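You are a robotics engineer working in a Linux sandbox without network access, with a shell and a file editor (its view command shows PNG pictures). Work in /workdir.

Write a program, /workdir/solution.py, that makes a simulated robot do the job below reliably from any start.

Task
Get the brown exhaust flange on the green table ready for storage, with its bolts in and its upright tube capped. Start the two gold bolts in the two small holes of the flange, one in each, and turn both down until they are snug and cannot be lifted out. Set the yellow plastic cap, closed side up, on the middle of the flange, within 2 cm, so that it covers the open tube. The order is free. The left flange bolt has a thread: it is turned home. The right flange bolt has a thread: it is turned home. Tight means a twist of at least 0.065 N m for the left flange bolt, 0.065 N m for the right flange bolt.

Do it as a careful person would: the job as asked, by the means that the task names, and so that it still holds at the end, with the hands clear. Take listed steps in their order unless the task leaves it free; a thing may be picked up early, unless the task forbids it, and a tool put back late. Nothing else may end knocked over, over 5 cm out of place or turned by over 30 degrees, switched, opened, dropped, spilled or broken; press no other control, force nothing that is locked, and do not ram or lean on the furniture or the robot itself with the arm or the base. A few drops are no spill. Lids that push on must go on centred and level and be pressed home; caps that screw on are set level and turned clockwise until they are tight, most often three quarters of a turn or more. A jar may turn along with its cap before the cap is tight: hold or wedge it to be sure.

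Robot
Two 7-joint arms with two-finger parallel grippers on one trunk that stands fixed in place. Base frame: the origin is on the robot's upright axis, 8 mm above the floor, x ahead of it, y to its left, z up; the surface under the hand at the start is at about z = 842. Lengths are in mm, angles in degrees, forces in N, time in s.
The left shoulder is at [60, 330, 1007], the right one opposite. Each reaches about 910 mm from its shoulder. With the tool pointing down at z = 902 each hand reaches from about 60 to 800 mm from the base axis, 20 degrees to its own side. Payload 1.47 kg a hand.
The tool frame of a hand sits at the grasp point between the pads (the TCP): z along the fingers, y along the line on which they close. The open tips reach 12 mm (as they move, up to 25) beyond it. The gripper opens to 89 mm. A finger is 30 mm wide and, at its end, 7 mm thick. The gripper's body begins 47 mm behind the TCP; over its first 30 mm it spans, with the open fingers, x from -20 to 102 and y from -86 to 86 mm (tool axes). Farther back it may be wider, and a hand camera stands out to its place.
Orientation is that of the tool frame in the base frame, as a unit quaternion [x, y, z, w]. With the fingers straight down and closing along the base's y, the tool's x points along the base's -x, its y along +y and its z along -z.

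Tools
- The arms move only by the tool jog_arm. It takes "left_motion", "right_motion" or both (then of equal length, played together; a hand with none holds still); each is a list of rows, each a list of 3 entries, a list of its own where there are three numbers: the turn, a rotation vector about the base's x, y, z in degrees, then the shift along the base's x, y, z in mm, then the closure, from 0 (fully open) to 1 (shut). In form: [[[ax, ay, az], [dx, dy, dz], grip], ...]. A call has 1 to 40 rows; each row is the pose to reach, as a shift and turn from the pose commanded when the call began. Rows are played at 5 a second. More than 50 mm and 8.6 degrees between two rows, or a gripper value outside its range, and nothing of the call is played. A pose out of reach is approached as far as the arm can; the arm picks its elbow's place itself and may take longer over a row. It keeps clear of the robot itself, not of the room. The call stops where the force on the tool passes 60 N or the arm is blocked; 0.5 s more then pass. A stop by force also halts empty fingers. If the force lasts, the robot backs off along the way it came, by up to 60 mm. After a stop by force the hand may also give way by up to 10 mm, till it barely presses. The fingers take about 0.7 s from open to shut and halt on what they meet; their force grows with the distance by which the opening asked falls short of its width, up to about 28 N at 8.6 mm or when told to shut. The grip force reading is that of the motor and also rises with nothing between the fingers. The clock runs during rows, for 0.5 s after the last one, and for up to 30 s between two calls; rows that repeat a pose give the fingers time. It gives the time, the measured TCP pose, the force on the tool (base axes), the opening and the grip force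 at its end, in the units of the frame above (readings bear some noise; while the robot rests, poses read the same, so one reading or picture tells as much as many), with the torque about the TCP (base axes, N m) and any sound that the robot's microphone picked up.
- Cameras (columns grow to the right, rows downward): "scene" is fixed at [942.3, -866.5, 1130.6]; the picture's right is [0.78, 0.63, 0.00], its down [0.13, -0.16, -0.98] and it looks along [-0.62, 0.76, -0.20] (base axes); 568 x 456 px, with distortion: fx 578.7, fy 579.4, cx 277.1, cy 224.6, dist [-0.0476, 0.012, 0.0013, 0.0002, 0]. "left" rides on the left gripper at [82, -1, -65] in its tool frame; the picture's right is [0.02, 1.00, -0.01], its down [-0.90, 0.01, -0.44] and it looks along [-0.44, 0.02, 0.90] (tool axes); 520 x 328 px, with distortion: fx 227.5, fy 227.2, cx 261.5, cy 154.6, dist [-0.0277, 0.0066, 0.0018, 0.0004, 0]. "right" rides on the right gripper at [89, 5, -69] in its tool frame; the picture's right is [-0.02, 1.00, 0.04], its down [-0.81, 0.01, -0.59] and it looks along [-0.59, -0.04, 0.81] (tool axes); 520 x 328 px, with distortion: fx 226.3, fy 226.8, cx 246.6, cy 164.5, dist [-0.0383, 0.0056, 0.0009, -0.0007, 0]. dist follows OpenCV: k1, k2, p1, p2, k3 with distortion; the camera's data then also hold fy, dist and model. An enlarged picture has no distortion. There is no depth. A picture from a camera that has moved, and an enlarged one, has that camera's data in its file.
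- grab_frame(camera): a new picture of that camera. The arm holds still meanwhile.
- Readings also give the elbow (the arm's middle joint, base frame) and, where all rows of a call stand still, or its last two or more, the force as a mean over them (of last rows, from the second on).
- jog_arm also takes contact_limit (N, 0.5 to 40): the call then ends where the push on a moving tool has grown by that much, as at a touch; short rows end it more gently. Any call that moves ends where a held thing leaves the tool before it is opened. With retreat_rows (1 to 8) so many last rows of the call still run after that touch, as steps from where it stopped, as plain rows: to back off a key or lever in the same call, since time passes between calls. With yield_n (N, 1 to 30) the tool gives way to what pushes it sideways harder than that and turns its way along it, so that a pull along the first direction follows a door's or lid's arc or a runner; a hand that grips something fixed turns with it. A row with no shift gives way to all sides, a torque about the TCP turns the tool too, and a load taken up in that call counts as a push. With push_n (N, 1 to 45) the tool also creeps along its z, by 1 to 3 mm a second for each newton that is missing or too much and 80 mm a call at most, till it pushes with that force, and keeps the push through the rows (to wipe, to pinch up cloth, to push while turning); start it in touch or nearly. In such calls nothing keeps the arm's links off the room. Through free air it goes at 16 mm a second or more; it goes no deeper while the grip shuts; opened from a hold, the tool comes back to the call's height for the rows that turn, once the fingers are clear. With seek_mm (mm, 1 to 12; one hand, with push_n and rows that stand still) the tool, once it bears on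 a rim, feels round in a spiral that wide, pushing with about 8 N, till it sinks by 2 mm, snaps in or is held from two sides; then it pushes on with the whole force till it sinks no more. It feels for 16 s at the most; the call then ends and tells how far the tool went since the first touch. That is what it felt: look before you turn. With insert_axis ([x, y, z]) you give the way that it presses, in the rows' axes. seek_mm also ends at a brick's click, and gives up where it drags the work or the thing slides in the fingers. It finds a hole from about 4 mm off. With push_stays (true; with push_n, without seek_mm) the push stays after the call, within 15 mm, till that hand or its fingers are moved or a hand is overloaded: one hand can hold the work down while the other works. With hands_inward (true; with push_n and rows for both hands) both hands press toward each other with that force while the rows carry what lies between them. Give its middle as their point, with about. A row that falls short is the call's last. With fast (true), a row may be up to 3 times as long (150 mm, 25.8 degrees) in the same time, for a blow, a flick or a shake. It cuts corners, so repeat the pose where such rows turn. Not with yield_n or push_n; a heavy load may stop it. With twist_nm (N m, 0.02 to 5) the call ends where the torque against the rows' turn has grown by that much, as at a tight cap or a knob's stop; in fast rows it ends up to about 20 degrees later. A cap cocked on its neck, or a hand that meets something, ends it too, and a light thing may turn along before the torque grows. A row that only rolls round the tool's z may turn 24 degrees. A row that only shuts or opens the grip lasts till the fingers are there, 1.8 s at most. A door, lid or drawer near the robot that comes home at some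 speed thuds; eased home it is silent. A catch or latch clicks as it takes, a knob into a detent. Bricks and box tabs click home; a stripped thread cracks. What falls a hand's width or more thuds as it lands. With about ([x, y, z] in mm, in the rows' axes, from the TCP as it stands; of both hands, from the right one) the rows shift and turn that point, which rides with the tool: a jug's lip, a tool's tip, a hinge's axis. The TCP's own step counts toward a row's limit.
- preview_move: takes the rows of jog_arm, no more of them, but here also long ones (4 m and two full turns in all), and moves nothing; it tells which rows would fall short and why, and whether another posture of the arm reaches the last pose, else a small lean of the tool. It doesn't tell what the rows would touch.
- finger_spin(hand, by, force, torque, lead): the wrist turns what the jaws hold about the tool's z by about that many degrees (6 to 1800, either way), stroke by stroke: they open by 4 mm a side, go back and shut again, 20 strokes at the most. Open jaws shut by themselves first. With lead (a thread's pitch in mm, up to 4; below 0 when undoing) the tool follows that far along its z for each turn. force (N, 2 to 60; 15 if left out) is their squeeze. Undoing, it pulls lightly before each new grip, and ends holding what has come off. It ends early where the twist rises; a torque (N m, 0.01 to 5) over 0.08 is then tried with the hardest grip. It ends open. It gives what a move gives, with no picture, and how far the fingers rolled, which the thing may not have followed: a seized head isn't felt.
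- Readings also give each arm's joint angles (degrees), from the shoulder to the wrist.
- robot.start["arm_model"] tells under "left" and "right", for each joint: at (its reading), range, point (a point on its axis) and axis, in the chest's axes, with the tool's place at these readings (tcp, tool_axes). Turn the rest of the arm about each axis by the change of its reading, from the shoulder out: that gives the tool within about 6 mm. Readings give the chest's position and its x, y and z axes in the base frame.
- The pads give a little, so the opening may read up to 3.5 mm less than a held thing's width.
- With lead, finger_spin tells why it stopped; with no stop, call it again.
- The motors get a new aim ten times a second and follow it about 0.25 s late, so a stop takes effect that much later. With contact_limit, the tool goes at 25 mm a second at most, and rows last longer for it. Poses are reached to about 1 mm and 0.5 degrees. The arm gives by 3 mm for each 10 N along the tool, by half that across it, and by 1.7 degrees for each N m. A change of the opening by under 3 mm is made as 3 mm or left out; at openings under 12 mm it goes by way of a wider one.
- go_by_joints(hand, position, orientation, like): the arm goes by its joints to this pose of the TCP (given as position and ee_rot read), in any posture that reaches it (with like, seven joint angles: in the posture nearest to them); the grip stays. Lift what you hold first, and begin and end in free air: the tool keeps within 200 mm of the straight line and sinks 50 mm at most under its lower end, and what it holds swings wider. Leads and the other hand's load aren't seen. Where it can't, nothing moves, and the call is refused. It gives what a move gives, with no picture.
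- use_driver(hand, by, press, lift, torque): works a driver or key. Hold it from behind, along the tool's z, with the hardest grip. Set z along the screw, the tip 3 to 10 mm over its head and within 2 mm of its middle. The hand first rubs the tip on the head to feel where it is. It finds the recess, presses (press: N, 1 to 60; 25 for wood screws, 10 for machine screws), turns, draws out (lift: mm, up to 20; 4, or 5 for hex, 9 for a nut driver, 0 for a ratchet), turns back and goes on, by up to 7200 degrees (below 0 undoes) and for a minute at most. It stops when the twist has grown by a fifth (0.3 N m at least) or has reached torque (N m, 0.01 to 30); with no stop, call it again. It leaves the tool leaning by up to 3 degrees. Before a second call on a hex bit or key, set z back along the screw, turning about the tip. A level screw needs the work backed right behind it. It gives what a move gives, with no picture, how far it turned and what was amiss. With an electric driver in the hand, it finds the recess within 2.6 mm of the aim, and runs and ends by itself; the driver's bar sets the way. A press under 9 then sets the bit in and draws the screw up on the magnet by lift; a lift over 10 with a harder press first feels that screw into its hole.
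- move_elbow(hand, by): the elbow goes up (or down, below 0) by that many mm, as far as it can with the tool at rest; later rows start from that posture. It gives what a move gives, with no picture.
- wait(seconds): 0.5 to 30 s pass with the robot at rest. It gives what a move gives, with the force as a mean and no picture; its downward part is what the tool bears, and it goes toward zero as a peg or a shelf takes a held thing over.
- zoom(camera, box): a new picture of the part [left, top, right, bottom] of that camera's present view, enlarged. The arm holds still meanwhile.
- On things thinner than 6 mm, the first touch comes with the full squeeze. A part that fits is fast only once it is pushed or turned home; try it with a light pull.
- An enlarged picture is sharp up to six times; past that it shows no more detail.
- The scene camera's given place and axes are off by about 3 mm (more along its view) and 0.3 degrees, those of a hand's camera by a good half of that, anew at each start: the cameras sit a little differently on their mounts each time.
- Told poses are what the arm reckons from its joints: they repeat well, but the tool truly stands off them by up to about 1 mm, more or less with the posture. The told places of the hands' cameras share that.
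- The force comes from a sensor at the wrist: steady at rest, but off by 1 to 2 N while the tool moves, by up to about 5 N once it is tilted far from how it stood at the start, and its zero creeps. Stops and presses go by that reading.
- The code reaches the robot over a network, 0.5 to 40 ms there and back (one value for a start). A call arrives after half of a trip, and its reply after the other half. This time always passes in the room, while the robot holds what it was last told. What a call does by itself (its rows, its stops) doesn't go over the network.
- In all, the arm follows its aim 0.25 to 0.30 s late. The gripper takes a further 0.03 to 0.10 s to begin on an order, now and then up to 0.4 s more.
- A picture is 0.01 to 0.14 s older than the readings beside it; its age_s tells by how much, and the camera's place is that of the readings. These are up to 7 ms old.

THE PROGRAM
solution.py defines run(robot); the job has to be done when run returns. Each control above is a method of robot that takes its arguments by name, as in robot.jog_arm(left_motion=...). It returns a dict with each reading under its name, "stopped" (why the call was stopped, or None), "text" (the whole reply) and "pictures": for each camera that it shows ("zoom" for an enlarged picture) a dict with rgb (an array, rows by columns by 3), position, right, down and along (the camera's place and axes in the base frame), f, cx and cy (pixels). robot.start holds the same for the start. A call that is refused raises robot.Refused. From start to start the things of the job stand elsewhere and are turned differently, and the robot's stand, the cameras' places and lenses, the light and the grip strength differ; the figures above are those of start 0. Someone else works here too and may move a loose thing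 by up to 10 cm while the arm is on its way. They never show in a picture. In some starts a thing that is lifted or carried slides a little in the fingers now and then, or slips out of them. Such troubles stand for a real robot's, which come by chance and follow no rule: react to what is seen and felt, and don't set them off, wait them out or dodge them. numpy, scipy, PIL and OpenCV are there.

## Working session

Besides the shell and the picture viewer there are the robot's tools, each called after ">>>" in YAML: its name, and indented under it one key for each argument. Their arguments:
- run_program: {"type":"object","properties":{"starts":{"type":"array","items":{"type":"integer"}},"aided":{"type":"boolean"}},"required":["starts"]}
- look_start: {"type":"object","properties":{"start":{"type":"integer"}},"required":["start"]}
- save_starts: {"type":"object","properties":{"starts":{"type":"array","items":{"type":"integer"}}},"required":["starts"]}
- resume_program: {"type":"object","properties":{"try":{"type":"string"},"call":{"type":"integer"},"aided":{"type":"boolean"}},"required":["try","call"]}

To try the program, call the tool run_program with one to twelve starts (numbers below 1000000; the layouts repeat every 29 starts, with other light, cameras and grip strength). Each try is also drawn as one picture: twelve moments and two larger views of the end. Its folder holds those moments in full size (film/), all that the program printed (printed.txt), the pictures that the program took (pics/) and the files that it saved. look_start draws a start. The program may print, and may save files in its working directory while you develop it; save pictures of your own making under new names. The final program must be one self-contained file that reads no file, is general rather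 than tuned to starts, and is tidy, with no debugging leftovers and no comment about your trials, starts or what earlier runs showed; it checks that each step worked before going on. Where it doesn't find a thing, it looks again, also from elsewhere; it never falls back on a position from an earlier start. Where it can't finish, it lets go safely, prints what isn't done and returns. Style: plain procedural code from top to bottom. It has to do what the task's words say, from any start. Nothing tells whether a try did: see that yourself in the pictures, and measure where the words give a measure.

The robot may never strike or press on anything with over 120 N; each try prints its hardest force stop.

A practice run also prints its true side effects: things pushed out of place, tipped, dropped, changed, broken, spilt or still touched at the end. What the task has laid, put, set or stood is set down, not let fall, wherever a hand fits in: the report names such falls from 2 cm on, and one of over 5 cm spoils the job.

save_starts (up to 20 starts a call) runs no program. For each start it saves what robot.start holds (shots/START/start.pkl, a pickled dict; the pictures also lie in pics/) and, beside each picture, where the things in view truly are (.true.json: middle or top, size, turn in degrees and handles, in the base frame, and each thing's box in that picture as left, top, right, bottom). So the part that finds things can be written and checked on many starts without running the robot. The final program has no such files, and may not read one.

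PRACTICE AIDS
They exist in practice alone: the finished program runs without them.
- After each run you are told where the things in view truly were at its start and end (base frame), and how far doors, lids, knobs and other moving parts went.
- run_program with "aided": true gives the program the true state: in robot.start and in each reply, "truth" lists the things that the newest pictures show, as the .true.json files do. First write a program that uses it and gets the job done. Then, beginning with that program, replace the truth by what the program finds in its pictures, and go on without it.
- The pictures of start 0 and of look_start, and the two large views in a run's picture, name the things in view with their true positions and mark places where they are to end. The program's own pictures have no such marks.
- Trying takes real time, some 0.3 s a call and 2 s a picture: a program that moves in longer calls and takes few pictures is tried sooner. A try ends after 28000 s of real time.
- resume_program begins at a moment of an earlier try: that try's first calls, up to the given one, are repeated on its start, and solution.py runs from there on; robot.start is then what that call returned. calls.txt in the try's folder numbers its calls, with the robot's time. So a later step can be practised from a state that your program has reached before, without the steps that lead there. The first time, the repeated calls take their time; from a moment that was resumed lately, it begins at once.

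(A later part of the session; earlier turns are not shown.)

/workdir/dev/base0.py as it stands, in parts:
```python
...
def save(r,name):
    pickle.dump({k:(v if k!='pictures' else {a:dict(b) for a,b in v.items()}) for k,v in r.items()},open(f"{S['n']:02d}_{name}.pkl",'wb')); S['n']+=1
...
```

View /workdir/dev/slip132.png

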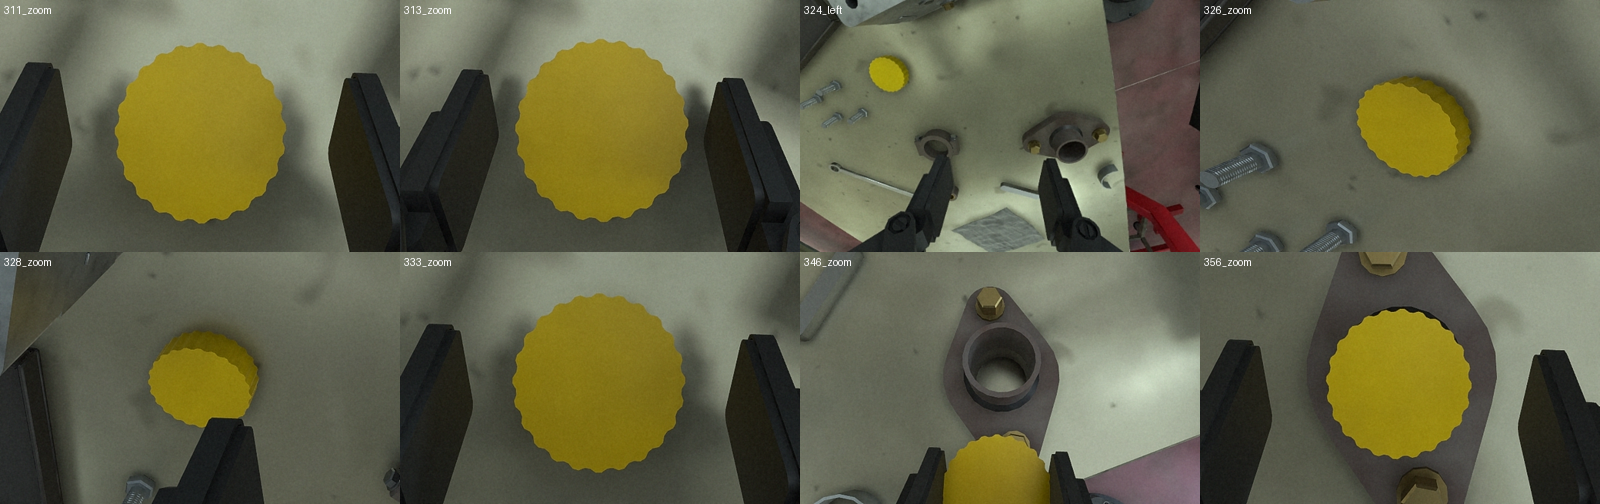

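>>> run_program:
  starts: [136,137,138,139,140,141,142,143,144]
  aided: false

```text
start 136: the program ran to its end; ended at 459 s after 271 calls; force stops 0; side effects: none; picture: runs/031_start136/film.png
truly, at the start (base frame, mm): exhaust flange middle [549.0, -116.0, 881.0], turned 75.0 degrees; reservoir cap middle [630.0, -327.0, 861.0], turned -56.0 degrees; fourth spark plug middle [522.0, -427.0, 991.0], turned 59.0 degrees; left flange bolt middle [485.0, -213.0, 869.0], turned -40.0 degrees; third spark plug middle [475.0, -506.0, 991.0], turned 59.0 degrees; cylinder head middle [417.0, -525.0, 916.0], turned 59.0 degrees; second spark plug middle [428.0, -585.0, 991.0], turned 59.0 degrees; right flange bolt middle [660.0, -270.0, 869.0], turned -40.0 degrees; feeler gauge middle [729.0, -75.0, 859.0], turned 67.0 degrees; bearing shell middle [762.0, 139.0, 863.0], turned 24.0 degrees
truly, at the end (base frame, mm): exhaust flange middle [549.0, -116.0, 881.0], turned 73.0 degrees; reservoir cap middle [549.0, -116.0, 916.0], turned -5.0 degrees; left flange bolt middle [565.0, -61.0, 874.0], turned -43.0 degrees; right flange bolt middle [532.0, -170.0, 874.0], turned -27.0 degrees; feeler gauge middle [729.0, -75.0, 859.0], turned 67.0 degrees; fourth spark plug middle [522.0, -427.0, 991.0], turned 59.0 degrees; connecting rod middle [842.0, -164.0, 864.0], turned 76.0 degrees; bearing shell middle [762.0, 139.0, 863.0], turned 24.0 degrees; third spark plug middle [475.0, -506.0, 991.0], turned 59.0 degrees; m-ten bolt middle [784.0, -424.0, 872.0], turned 96.0 degrees; m-ten bolt middle [751.0, -457.0, 872.0], turned 69.0 degrees
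done

start 137: the program ran to its end; ended at 483 s after 297 calls; force stops 0; side effects: none; picture: runs/031_start137/film.png
truly, at the start (base frame, mm): exhaust flange middle [110.0, 697.0, 880.0], turned 147.0 degrees; reservoir cap middle [341.0, 723.0, 861.0], turned -78.0 degrees; feeler gauge middle [14.0, 780.0, 859.0], turned -133.0 degrees; connecting rod middle [169.0, 820.0, 864.0], turned 129.0 degrees; right flange bolt middle [255.0, 711.0, 868.0], turned 48.0 degrees; bearing shell middle [-114.0, 783.0, 863.0], turned 130.0 degrees; fourth spark plug middle [351.0, 581.0, 990.0], turned 148.0 degrees; left flange bolt middle [194.0, 537.0, 868.0], turned 48.0 degrees; first spark plug middle [584.0, 433.0, 990.0], turned 148.0 degrees; spanner middle [258.0, 955.0, 856.0], turned 124.0 degrees
truly, at the end (base frame, mm): exhaust flange middle [108.0, 698.0, 880.0], turned 145.0 degrees; reservoir cap middle [109.0, 699.0, 916.0], turned -33.0 degrees; left flange bolt middle [155.0, 665.0, 874.0], turned 16.0 degrees; right flange bolt middle [62.0, 731.0, 874.0], turned 27.0 degrees; feeler gauge middle [14.0, 780.0, 859.0], turned -133.0 degrees; connecting rod middle [169.0, 820.0, 864.0], turned 129.0 degrees; fourth spark plug middle [351.0, 581.0, 990.0], turned 148.0 degrees; bearing shell middle [-114.0, 783.0, 863.0], turned 130.0 degrees; spanner middle [258.0, 955.0, 856.0], turned 124.0 degrees; third spark plug middle [428.0, 532.0, 990.0], turned 148.0 degrees; m-ten bolt middle [405.0, 828.0, 871.0], turned 100.0 degrees; m-ten bolt middle [456.0, 796.0, 871.0], turned 122.0 degrees; m-ten bolt middle [444.0, 851.0, 871.0], turned 168.0 degrees; cylinder head middle [446.0, 473.0, 915.0], turned 148.0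 degrees; first spark plug middle [584.0, 433.0, 990.0], turned 148.0 degrees
done

start 138: the program ran to its end; ended at 484 s after 292 calls; force stops 0; side effects: none; picture: runs/031_start138/film.png
truly, at the start (base frame, mm): exhaust flange middle [680.0, -98.0, 883.0], turned 164.0 degrees; reservoir cap middle [679.0, -415.0, 863.0], turned 137.0 degrees; fourth spark plug middle [561.0, -359.0, 993.0], turned 59.0 degrees; third spark plug middle [514.0, -438.0, 993.0], turned 59.0 degrees; cylinder head middle [456.0, -457.0, 918.0], turned 59.0 degrees; second spark plug middle [467.0, -517.0, 993.0], turned 59.0 degrees; left flange bolt middle [572.0, -175.0, 871.0], turned -41.0 degrees; first spark plug middle [420.0, -597.0, 993.0], turned 59.0 degrees
truly, at the end (base frame, mm): exhaust flange middle [664.0, -111.0, 883.0], turned 158.0 degrees; reservoir cap middle [664.0, -111.0, 918.0], turned -132.0 degrees; left flange bolt middle [611.0, -89.0, 876.0], turned -37.0 degrees; right flange bolt middle [717.0, -132.0, 876.0], turned -28.0 degrees; fourth spark plug middle [561.0, -359.0, 993.0], turned 59.0 degrees; feeler gauge middle [865.0, 40.0, 861.0], turned 60.0 degrees; third spark plug middle [514.0, -438.0, 993.0], turned 59.0 degrees; connecting rod middle [949.0, -127.0, 866.0], turned 85.0 degrees; bearing shell middle [821.0, 163.0, 865.0], turned 65.0 degrees; m-ten bolt middle [865.0, -378.0, 874.0], turned 2.0 degrees; m-ten bolt middle [817.0, -425.0, 874.0], turned 83.0 degrees; cylinder head middle [456.0, -457.0, 918.0], turned 59.0 degrees; second spark plug middle [467.0, -517.0, 993.0], turned 59.0 degrees
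done

start 139: the program ran to its end; ended at 438 s after 266 calls; force stops 0; side effects: none; picture: runs/031_start139/film.png
truly, at the start (base frame, mm): exhaust flange middle [650.0, -116.0, 868.0], turned -42.0 degrees; reservoir cap middle [582.0, -460.0, 848.0], turned -157.0 degrees; fourth spark plug middle [493.0, -327.0, 978.0], turned 59.0 degrees; third spark plug middle [446.0, -407.0, 978.0], turned 59.0 degrees; second spark plug middle [399.0, -486.0, 978.0], turned 59.0 degrees; cylinder head middle [388.0, -426.0, 903.0], turned 59.0 degrees; left flange bolt middle [508.0, -187.0, 856.0], turned -45.0 degrees; first spark plug middle [352.0, -565.0, 978.0], turned 59.0 degrees; right flange bolt middle [678.0, -259.0, 856.0], turned -45.0 degrees; feeler gauge middle [742.0, -34.0, 846.0], turned 82.0 degrees
truly, at the end (base frame, mm): exhaust flange middle [658.0, -118.0, 868.0], turned -48.0 degrees; reservoir cap middle [658.0, -117.0, 903.0], turned -82.0 degrees; left flange bolt middle [619.0, -75.0, 861.0], turned -45.0 degrees; right flange bolt middle [696.0, -160.0, 861.0], turned -39.0 degrees; feeler gauge middle [742.0, -34.0, 846.0], turned 82.0 degrees; fourth spark plug middle [493.0, -327.0, 978.0], turned 59.0 degrees; connecting rod middle [866.0, -172.0, 851.0], turned 9.0 degrees; bearing shell middle [853.0, 78.0, 850.0], turned 59.0 degrees; third spark plug middle [446.0, -407.0, 978.0], turned 59.0 degrees; spanner middle [913.0, -296.0, 844.0], turned 20.0 degrees; m-ten bolt middle [776.0, -418.0, 859.0], turned 45.0 degrees; m-ten bolt middle [735.0, -451.0, 859.0], turned 84.0 degrees; m-ten bolt middle [802.0, -454.0, 859.0], turned -3.0 degrees; cylinder head middle [388.0, -426.0, 903.0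], turned 59.0 degrees
done

start 140: the program ran to its end; ended at 412 s after 249 calls; force stops 0; side effects: none; picture: runs/031_start140/film.png
truly, at the start (base frame, mm): exhaust flange middle [657.0, -112.0, 883.0], turned -65.0 degrees; reservoir cap middle [805.0, -373.0, 863.0], turned 24.0 degrees; fourth spark plug middle [545.0, -400.0, 992.0], turned 63.0 degrees; left flange bolt middle [571.0, -201.0, 871.0], turned -43.0 degrees; third spark plug middle [503.0, -482.0, 992.0], turned 63.0 degrees; cylinder head middle [446.0, -504.0, 918.0], turned 63.0 degrees; second spark plug middle [461.0, -564.0, 992.0], turned 63.0 degrees; bearing shell middle [791.0, 61.0, 865.0], turned 39.0 degrees
truly, at the end (base frame, mm): exhaust flange middle [658.0, -112.0, 883.0], turned -69.0 degrees; reservoir cap middle [659.0, -112.0, 918.0], turned 39.0 degrees; right flange bolt middle [678.0, -166.0, 876.0], turned -39.0 degrees; left flange bolt middle [638.0, -59.0, 876.0], turned -34.0 degrees; feeler gauge middle [829.0, -90.0, 860.0], turned 89.0 degrees; bearing shell middle [791.0, 61.0, 865.0], turned 39.0 degrees; connecting rod middle [861.0, -201.0, 866.0], turned 63.0 degrees; fourth spark plug middle [545.0, -400.0, 992.0], turned 63.0 degrees; third spark plug middle [503.0, -482.0, 992.0], turned 63.0 degrees; m-ten bolt middle [814.0, -450.0, 873.0], turned 83.0 degrees; m-ten bolt middle [862.0, -427.0, 873.0], turned 87.0 degrees
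done

start 141: the program ran to its end; ended at 473 s after 285 calls; force stops 0; side effects: none; picture: runs/031_start141/film.png
truly, at the start (base frame, mm): exhaust flange middle [290.0, -604.0, 883.0], turned 85.0 degrees; reservoir cap middle [143.0, -870.0, 863.0], turned 75.0 degrees; fourth spark plug middle [40.0, -756.0, 992.0], turned -6.0 degrees; third spark plug middle [-52.0, -746.0, 992.0], turned -6.0 degrees; second spark plug middle [-143.0, -736.0, 992.0], turned -6.0 degrees; cylinder head middle [-93.0, -701.0, 918.0], turned -6.0 degrees; right flange bolt middle [190.0, -744.0, 871.0], turned -96.0 degrees; left flange bolt middle [139.0, -567.0, 871.0], turned -96.0 degrees; m-ten bolt middle [86.0, -923.0, 873.0], turned -66.0 degrees; m-ten bolt middle [133.0, -932.0, 873.0], turned 40.0 degrees; bolt dish middle [-57.0, -899.0, 865.0], turned -13.0 degrees; first spark plug middle [-234.0, -726.0, 992.0], turned -6.0 degrees; m-ten bolt middle [67.0, -973.0, 873.0], turned -63.0 degrees; m-ten bolt middle [124.0, -979.0, 873.0], turned -52.0 degrees; connecting rod middle [295.0, -884.0, 866.0], turned 42.0 degrees; feeler gauge middle [410.0, -748.0, 861.0], turned 61.0 degrees
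truly, at the end (base frame, mm): exhaust flange middle [293.0, -611.0, 883.0], turned 78.0 degrees; reservoir cap middle [293.0, -611.0, 918.0], turned 59.0 degrees; right flange bolt middle [281.0, -667.0, 876.0], turned -88.0 degrees; left flange bolt middle [304.0, -555.0, 876.0], turned -97.0 degrees; feeler gauge middle [410.0, -748.0, 861.0], turned 61.0 degrees; fourth spark plug middle [40.0, -756.0, 992.0], turned -6.0 degrees; connecting rod middle [295.0, -884.0, 866.0], turned 42.0 degrees; bearing shell middle [564.0, -677.0, 865.0], turned -10.0 degrees; third spark plug middle [-52.0, -746.0, 992.0], turned -6.0 degrees; m-ten bolt middle [133.0, -932.0, 873.0], turned 40.0 degrees; m-ten bolt middle [86.0, -923.0, 873.0], turned -66.0 degrees; cylinder head middle [-93.0, -701.0, 918.0], turned -6.0 degrees; m-ten bolt middle [124.0, -979.0, 873.0], turned -52.0 degrees
the cap: the cap is no longer where it was
done

start 142: the program ran to its end; ended at 443 s after 262 calls; force stops 0; side effects: none; picture: runs/031_start142/film.png
truly, at the start (base frame, mm): exhaust flange middle [562.0, -190.0, 876.0], turned -136.0 degrees; reservoir cap middle [539.0, -345.0, 856.0], turned 57.0 degrees; fourth spark plug middle [417.0, -445.0, 985.0], turned 49.0 degrees; third spark plug middle [356.0, -514.0, 985.0], turned 49.0 degrees; second spark plug middle [295.0, -583.0, 985.0], turned 49.0 degrees; cylinder head middle [295.0, -522.0, 911.0], turned 49.0 degrees; left flange bolt middle [460.0, -277.0, 864.0], turned -49.0 degrees; first spark plug middle [234.0, -652.0, 985.0], turned 49.0 degrees; bearing shell middle [715.0, -12.0, 858.0], turned 33.0 degrees; right flange bolt middle [625.0, -358.0, 864.0], turned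 -49.0 degrees; bolt dish middle [596.0, -644.0, 857.0], turned 33.0 degrees; feeler gauge middle [803.0, -113.0, 854.0], turned 145.0 degrees; m-ten bolt middle [672.0, -564.0, 866.0], turned -7.0 degrees; m-ten bolt middle [709.0, -533.0, 866.0], turned 32.0 degrees; connecting rod middle [746.0, -295.0, 859.0], turned -17.0 degrees
truly, at the end (base frame, mm): exhaust flange middle [564.0, -188.0, 876.0], turned -138.0 degrees; reservoir cap middle [565.0, -188.0, 911.0], turned 57.0 degrees; right flange bolt middle [607.0, -150.0, 869.0], turned -68.0 degrees; left flange bolt middle [522.0, -226.0, 869.0], turned -42.0 degrees; connecting rod middle [746.0, -295.0, 859.0], turned -17.0 degrees; bearing shell middle [715.0, -12.0, 858.0], turned 33.0 degrees; fourth spark plug middle [417.0, -445.0, 985.0], turned 49.0 degrees; feeler gauge middle [803.0, -113.0, 854.0], turned 145.0 degrees; third spark plug middle [356.0, -514.0, 985.0], turned 49.0 degrees; m-ten bolt middle [709.0, -533.0, 866.0], turned 32.0 degrees; m-ten bolt middle [672.0, -564.0, 866.0], turned -7.0 degrees
done

start 143: the program ran to its end; ended at 494 s after 299 calls; force stops 0; side effects: none; picture: runs/031_start143/film.png
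truly, at the start (base frame, mm): exhaust flange middle [613.0, 160.0, 882.0], turned -10.0 degrees; reservoir cap middle [731.0, -1.0, 862.0], turned 43.0 degrees; fourth spark plug middle [650.0, -145.0, 992.0], turned 81.0 degrees; left flange bolt middle [510.0, -4.0, 870.0], turned 0.0 degrees; third spark plug middle [636.0, -236.0, 992.0], turned 81.0 degrees; cylinder head middle [589.0, -275.0, 917.0], turned 81.0 degrees; second spark plug middle [621.0, -327.0, 992.0], turned 81.0 degrees; bearing shell middle [544.0, 355.0, 865.0], turned 152.0 degrees; first spark plug middle [606.0, -418.0, 992.0], turned 81.0 degrees
truly, at the end (base frame, mm): exhaust flange middle [619.0, 159.0, 882.0], turned -11.0 degrees; reservoir cap middle [618.0, 160.0, 917.0], turned 86.0 degrees; right flange bolt middle [675.0, 148.0, 875.0], turned 51.0 degrees; left flange bolt middle [563.0, 170.0, 875.0], turned 31.0 degrees; connecting rod middle [735.0, 198.0, 865.0], turned 112.0 degrees; feeler gauge middle [677.0, 321.0, 860.0], turned -155.0 degrees; bearing shell middle [544.0, 355.0, 865.0], turned 152.0 degrees; first spark plug middle [606.0, -418.0, 992.0], turned 81.0 degrees; fourth spark plug middle [650.0, -145.0, 992.0], turned 81.0 degrees; second spark plug middle [621.0, -327.0, 992.0], turned 81.0 degrees; m-ten bolt middle [872.0, 30.0, 873.0], turned 63.0 degrees; m-ten bolt middle [857.0, -19.0, 873.0], turned 124.0 degrees; cylinder head middle [589.0, -275.0, 917.0], turned 81.0 degrees; third spark plug middle [636.0, -236.0, 992.0], turned 81.0 degrees; shop rag middle [794.0, 499.0, 855.0], its own corners [[917.0, 425.0, 855.0], [871.0, 617.0, 855.0], [678.0, 571.0, 855.0], [725.0, 379.0, 856.0]], 100% lying open
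done

start 144: the program ran to its end; ended at 437 s after 254 calls; force stops 0; side effects: none; picture: runs/031_start144/film.png
truly, at the start (base frame, mm): exhaust flange middle [481.0, 387.0, 868.0], turned 39.0 degrees; reservoir cap middle [736.0, 282.0, 849.0], turned 164.0 degrees; third spark plug middle [599.0, 35.0, 978.0], turned 96.0 degrees; second spark plug middle [609.0, -57.0, 978.0], turned 96.0 degrees; fourth spark plug middle [590.0, 126.0, 978.0], turned 96.0 degrees; left flange bolt middle [478.0, 241.0, 856.0], turned 0.0 degrees; cylinder head middle [564.0, -15.0, 903.0], turned 96.0 degrees; first spark plug middle [618.0, -148.0, 978.0], turned 96.0 degrees; bearing shell middle [500.0, 580.0, 851.0], turned 166.0 degrees; right flange bolt middle [648.0, 311.0, 856.0], turned 0.0 degrees; feeler gauge middle [633.0, 570.0, 846.0], turned 115.0 degrees; connecting rod middle [700.0, 475.0, 852.0], turned 36.0 degrees
truly, at the end (base frame, mm): exhaust flange middle [488.0, 383.0, 868.0], turned 29.0 degrees; reservoir cap middle [489.0, 383.0, 904.0], turned 165.0 degrees; left flange bolt middle [439.0, 355.0, 862.0], turned 6.0 degrees; right flange bolt middle [538.0, 411.0, 862.0], turned -24.0 degrees; bearing shell middle [500.0, 580.0, 851.0], turned 166.0 degrees; fourth spark plug middle [590.0, 126.0, 978.0], turned 96.0 degrees; connecting rod middle [700.0, 475.0, 852.0], turned 36.0 degrees; feeler gauge middle [633.0, 570.0, 846.0], turned 115.0 degrees; first spark plug middle [618.0, -148.0, 978.0], turned 96.0 degrees; second spark plug middle [609.0, -57.0, 978.0], turned 96.0 degrees; third spark plug middle [599.0, 35.0, 978.0], turned 96.0 degrees; cylinder head middle [564.0, -15.0, 903.0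], turned 96.0 degrees; m-ten bolt middle [829.0, 266.0, 859.0], turned 78.0 degrees; spanner middle [848.0, 473.0, 844.0], turned 82.0 degrees; m-ten bolt middle [830.0, 217.0, 859.0], turned 63.0 degrees
done
```

```bash
cd /workdir && python3 - <<'EOF'
import numpy as np, glob
from PIL import Image, ImageDraw
# start: flange0 (x,y,yaw), flange1 (x,y,z,yaw), cap (x,y,z), bolt, bolt
T="""116 533 -207 -64 535 -207 869 -66 535 -207 905 512 -155 863 557 -260 863
117 641 -59 22 630 -64 881 22 629 -64 917 683 -43 875 577 -86 875
118 600 -226 -116 603 -220 869 -125 603 -220 905 570 -267 863 636 -174 863
119 622 -197 163 632 -198 871 160 634 -197 906 686 -218 864 579 -178 864
120 391 -445 -154 396 -443 868 -164 396 -444 904 451 -427 862 341 -459 862
121 702 -109 -36 681 -115 876 -45 681 -115 912 641 -75 870 721 -156 870
122 662 -122 -116 666 -118 877 -120 666 -118 913 638 -167 871 694 -68 871
123 573 123 78 576 121 876 70 575 121 911 595 174 869 556 68 869
124 516 138 -19 517 136 873 -20 517 136 908 463 155 866 571 116 866
125 691 -181 56 693 -181 875 54 694 -181 910 660 -227 868 727 -135 868
126 615 -214 -1 628 -214 872 -9 628 -215 907 684 -223 865 572 -205 865
127 576 -65 22 588 -61 877 18 587 -62 913 533 -78 871 642 -44 871
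128 597 -259 51 605 -255 877 45 604 -255 912 645 -215 870 564 -295 870
129 584 -99 -169 591 -96 883 -171 591 -95 919 647 -87 877 535 -104 877
130 579 -212 73 579 -213 874 70 579 -213 909 559 -266 867 598 -159 867
131 630 -124 -145 637 -118 880 -151 636 -118 915 587 -145 873 687 -91 873
132 563 256 178 570 254 873 176 571 255 908 513 257 866 627 250 866
133 648 -84 -35 653 -85 876 -38 653 -85 912 608 -50 870 698 -120 870
134 632 -148 125 640 -148 874 118 640 -148 909 666 -199 867 613 -98 867
135 531 -162 -74 537 -160 874 -77 538 -160 909 550 -216 867 524 -105 867
136 549 -116 75 549 -116 881 73 549 -116 916 565 -61 874 532 -170 874
137 110 697 147 108 698 880 145 109 699 916 155 665 874 62 731 874
138 680 -98 164 664 -111 883 158 664 -111 918 611 -89 876 717 -132 876
139 650 -116 -42 658 -118 868 -48 658 -117 903 619 -75 861 696 -160 861
140 657 -112 -65 658 -112 883 -69 659 -112 918 678 -166 876 638 -59 876
141 290 -604 85 293 -611 883 78 293 -611 918 281 -667 876 304 -555 876
142 562 -190 -136 564 -188 876 -138 565 -188 911 607 -150 869 522 -226 869
143 613 160 -10 619 159 882 -11 618 160 917 675 148 875 563 170 875
144 481 387 39 488 383 868 29 489 383 904 439 355 862 538 411 862"""
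A=np.array([[float(v) for v in l.split()] for l in T.splitlines()])
print(len(A),'flange moved max',np.hypot(*(A[:,4:6]-A[:,1:3]).T).max().round(1),'turned max',abs(A[:,7]-A[:,3]).max())
print('cap off centre max',np.hypot(*(A[:,8:10]-A[:,4:6]).T).max().round(1),'cap dz',set(A[:,10]-A[:,6]))
ax=np.c_[np.cos(np.radians(A[:,7])),np.sin(np.radians(A[:,7]))]
s=[((A[:,k:k+2]-A[:,4:6])*ax).sum(1) for k in (11,14)]
print('bolts along axis',np.abs(s).min().round(1),np.abs(s).max().round(1),'opposite',(s[0]*s[1]<0).all(),'dz',set(A[:,13]-A[:,6])|set(A[:,16]-A[:,6]))
W,H=260,164
im=Image.new('RGB',(W*6,H*5))
for i,n in enumerate(A[:,0].astype(int)):
    d=glob.glob(f'runs/0[23][901]_start{n}')[0]
    f=sorted(glob.glob(d+'/pics/*.png'))[-2]
    p=Image.open(f).convert('RGB').resize((W,H)); ImageDraw.Draw(p).text((4,4),str(n),fill='red'); im.paste(p,(i%6*W,i//6*H))
im.save('dev/ends.png')
EOF
md5sum solution.py runs/031_start144/solution.py runs/029_start116/solution.py; cat runs/029_*/printed.txt runs/030_*/printed.txt runs/031_*/printed.txt | sort | uniq -c; grep -nE "open\(|pickle|truth|import " solution.py
```

```text
29 flange moved max 21.8 turned max 10.0
cap off centre max 2.2 cap dz {np.float64(35.0), np.float64(36.0)}
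bolts along axis 56.3 58.1 opposite True dz {np.float64(-7.0), np.float64(-6.0)}
2fbc9fbc251f25b37b4e96d120aac3a2  solution.py
2fbc9fbc251f25b37b4e96d120aac3a2  runs/031_start144/solution.py
2fbc9fbc251f25b37b4e96d120aac3a2  runs/029_start116/solution.py
     29 done
      3 the cap: the cap is no longer where it was
      1 the cap: the cap slipped out of the fingers
6:import cv2
7:import numpy as np
8:from scipy import ndimage
9:from scipy.spatial import cKDTree
10:from scipy.spatial.transform import Rotation
```

View /workdir/dev/ends.png

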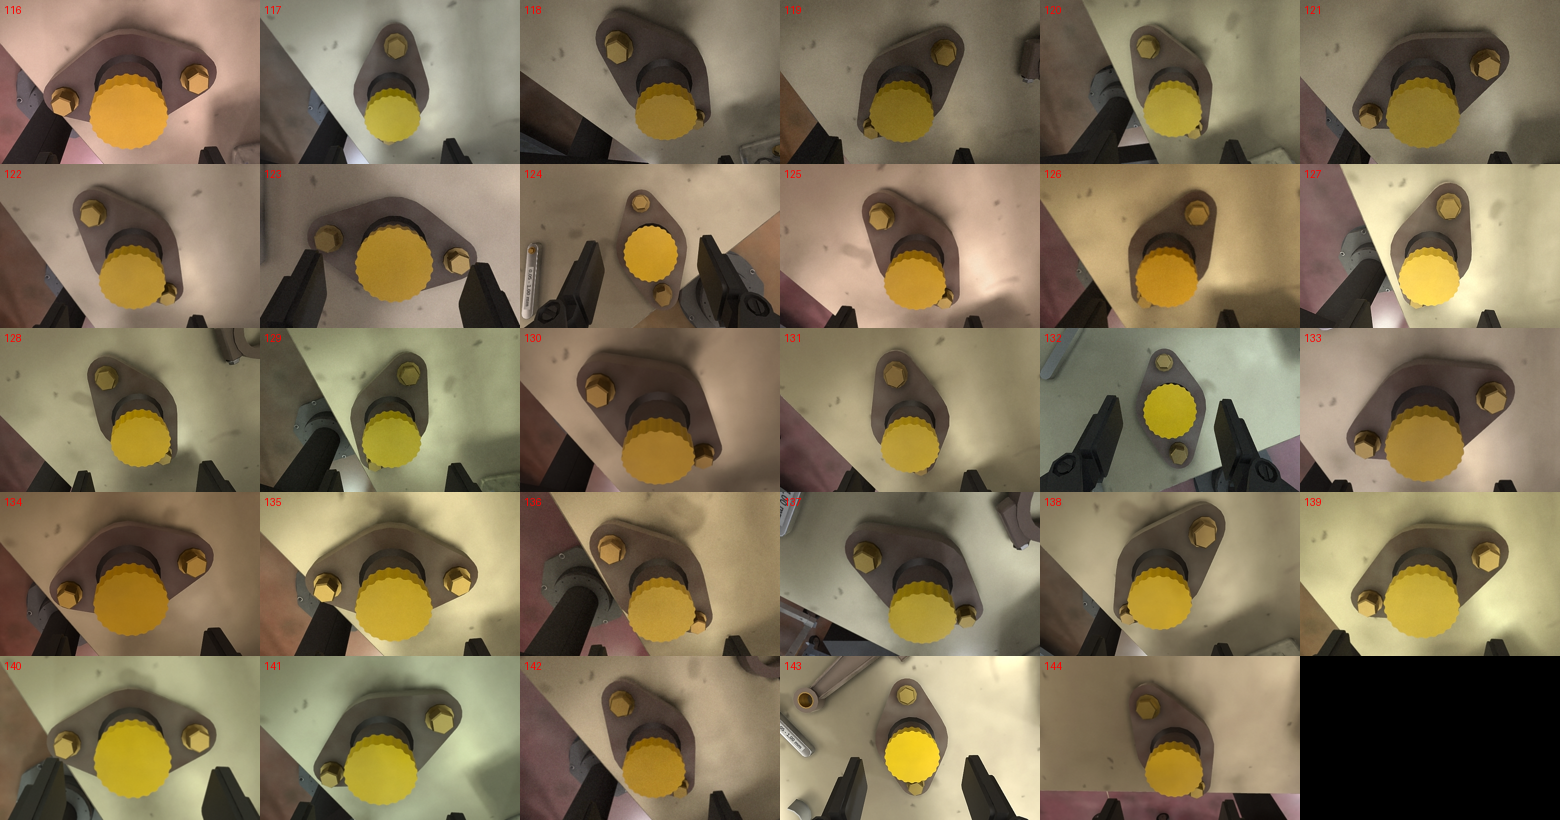

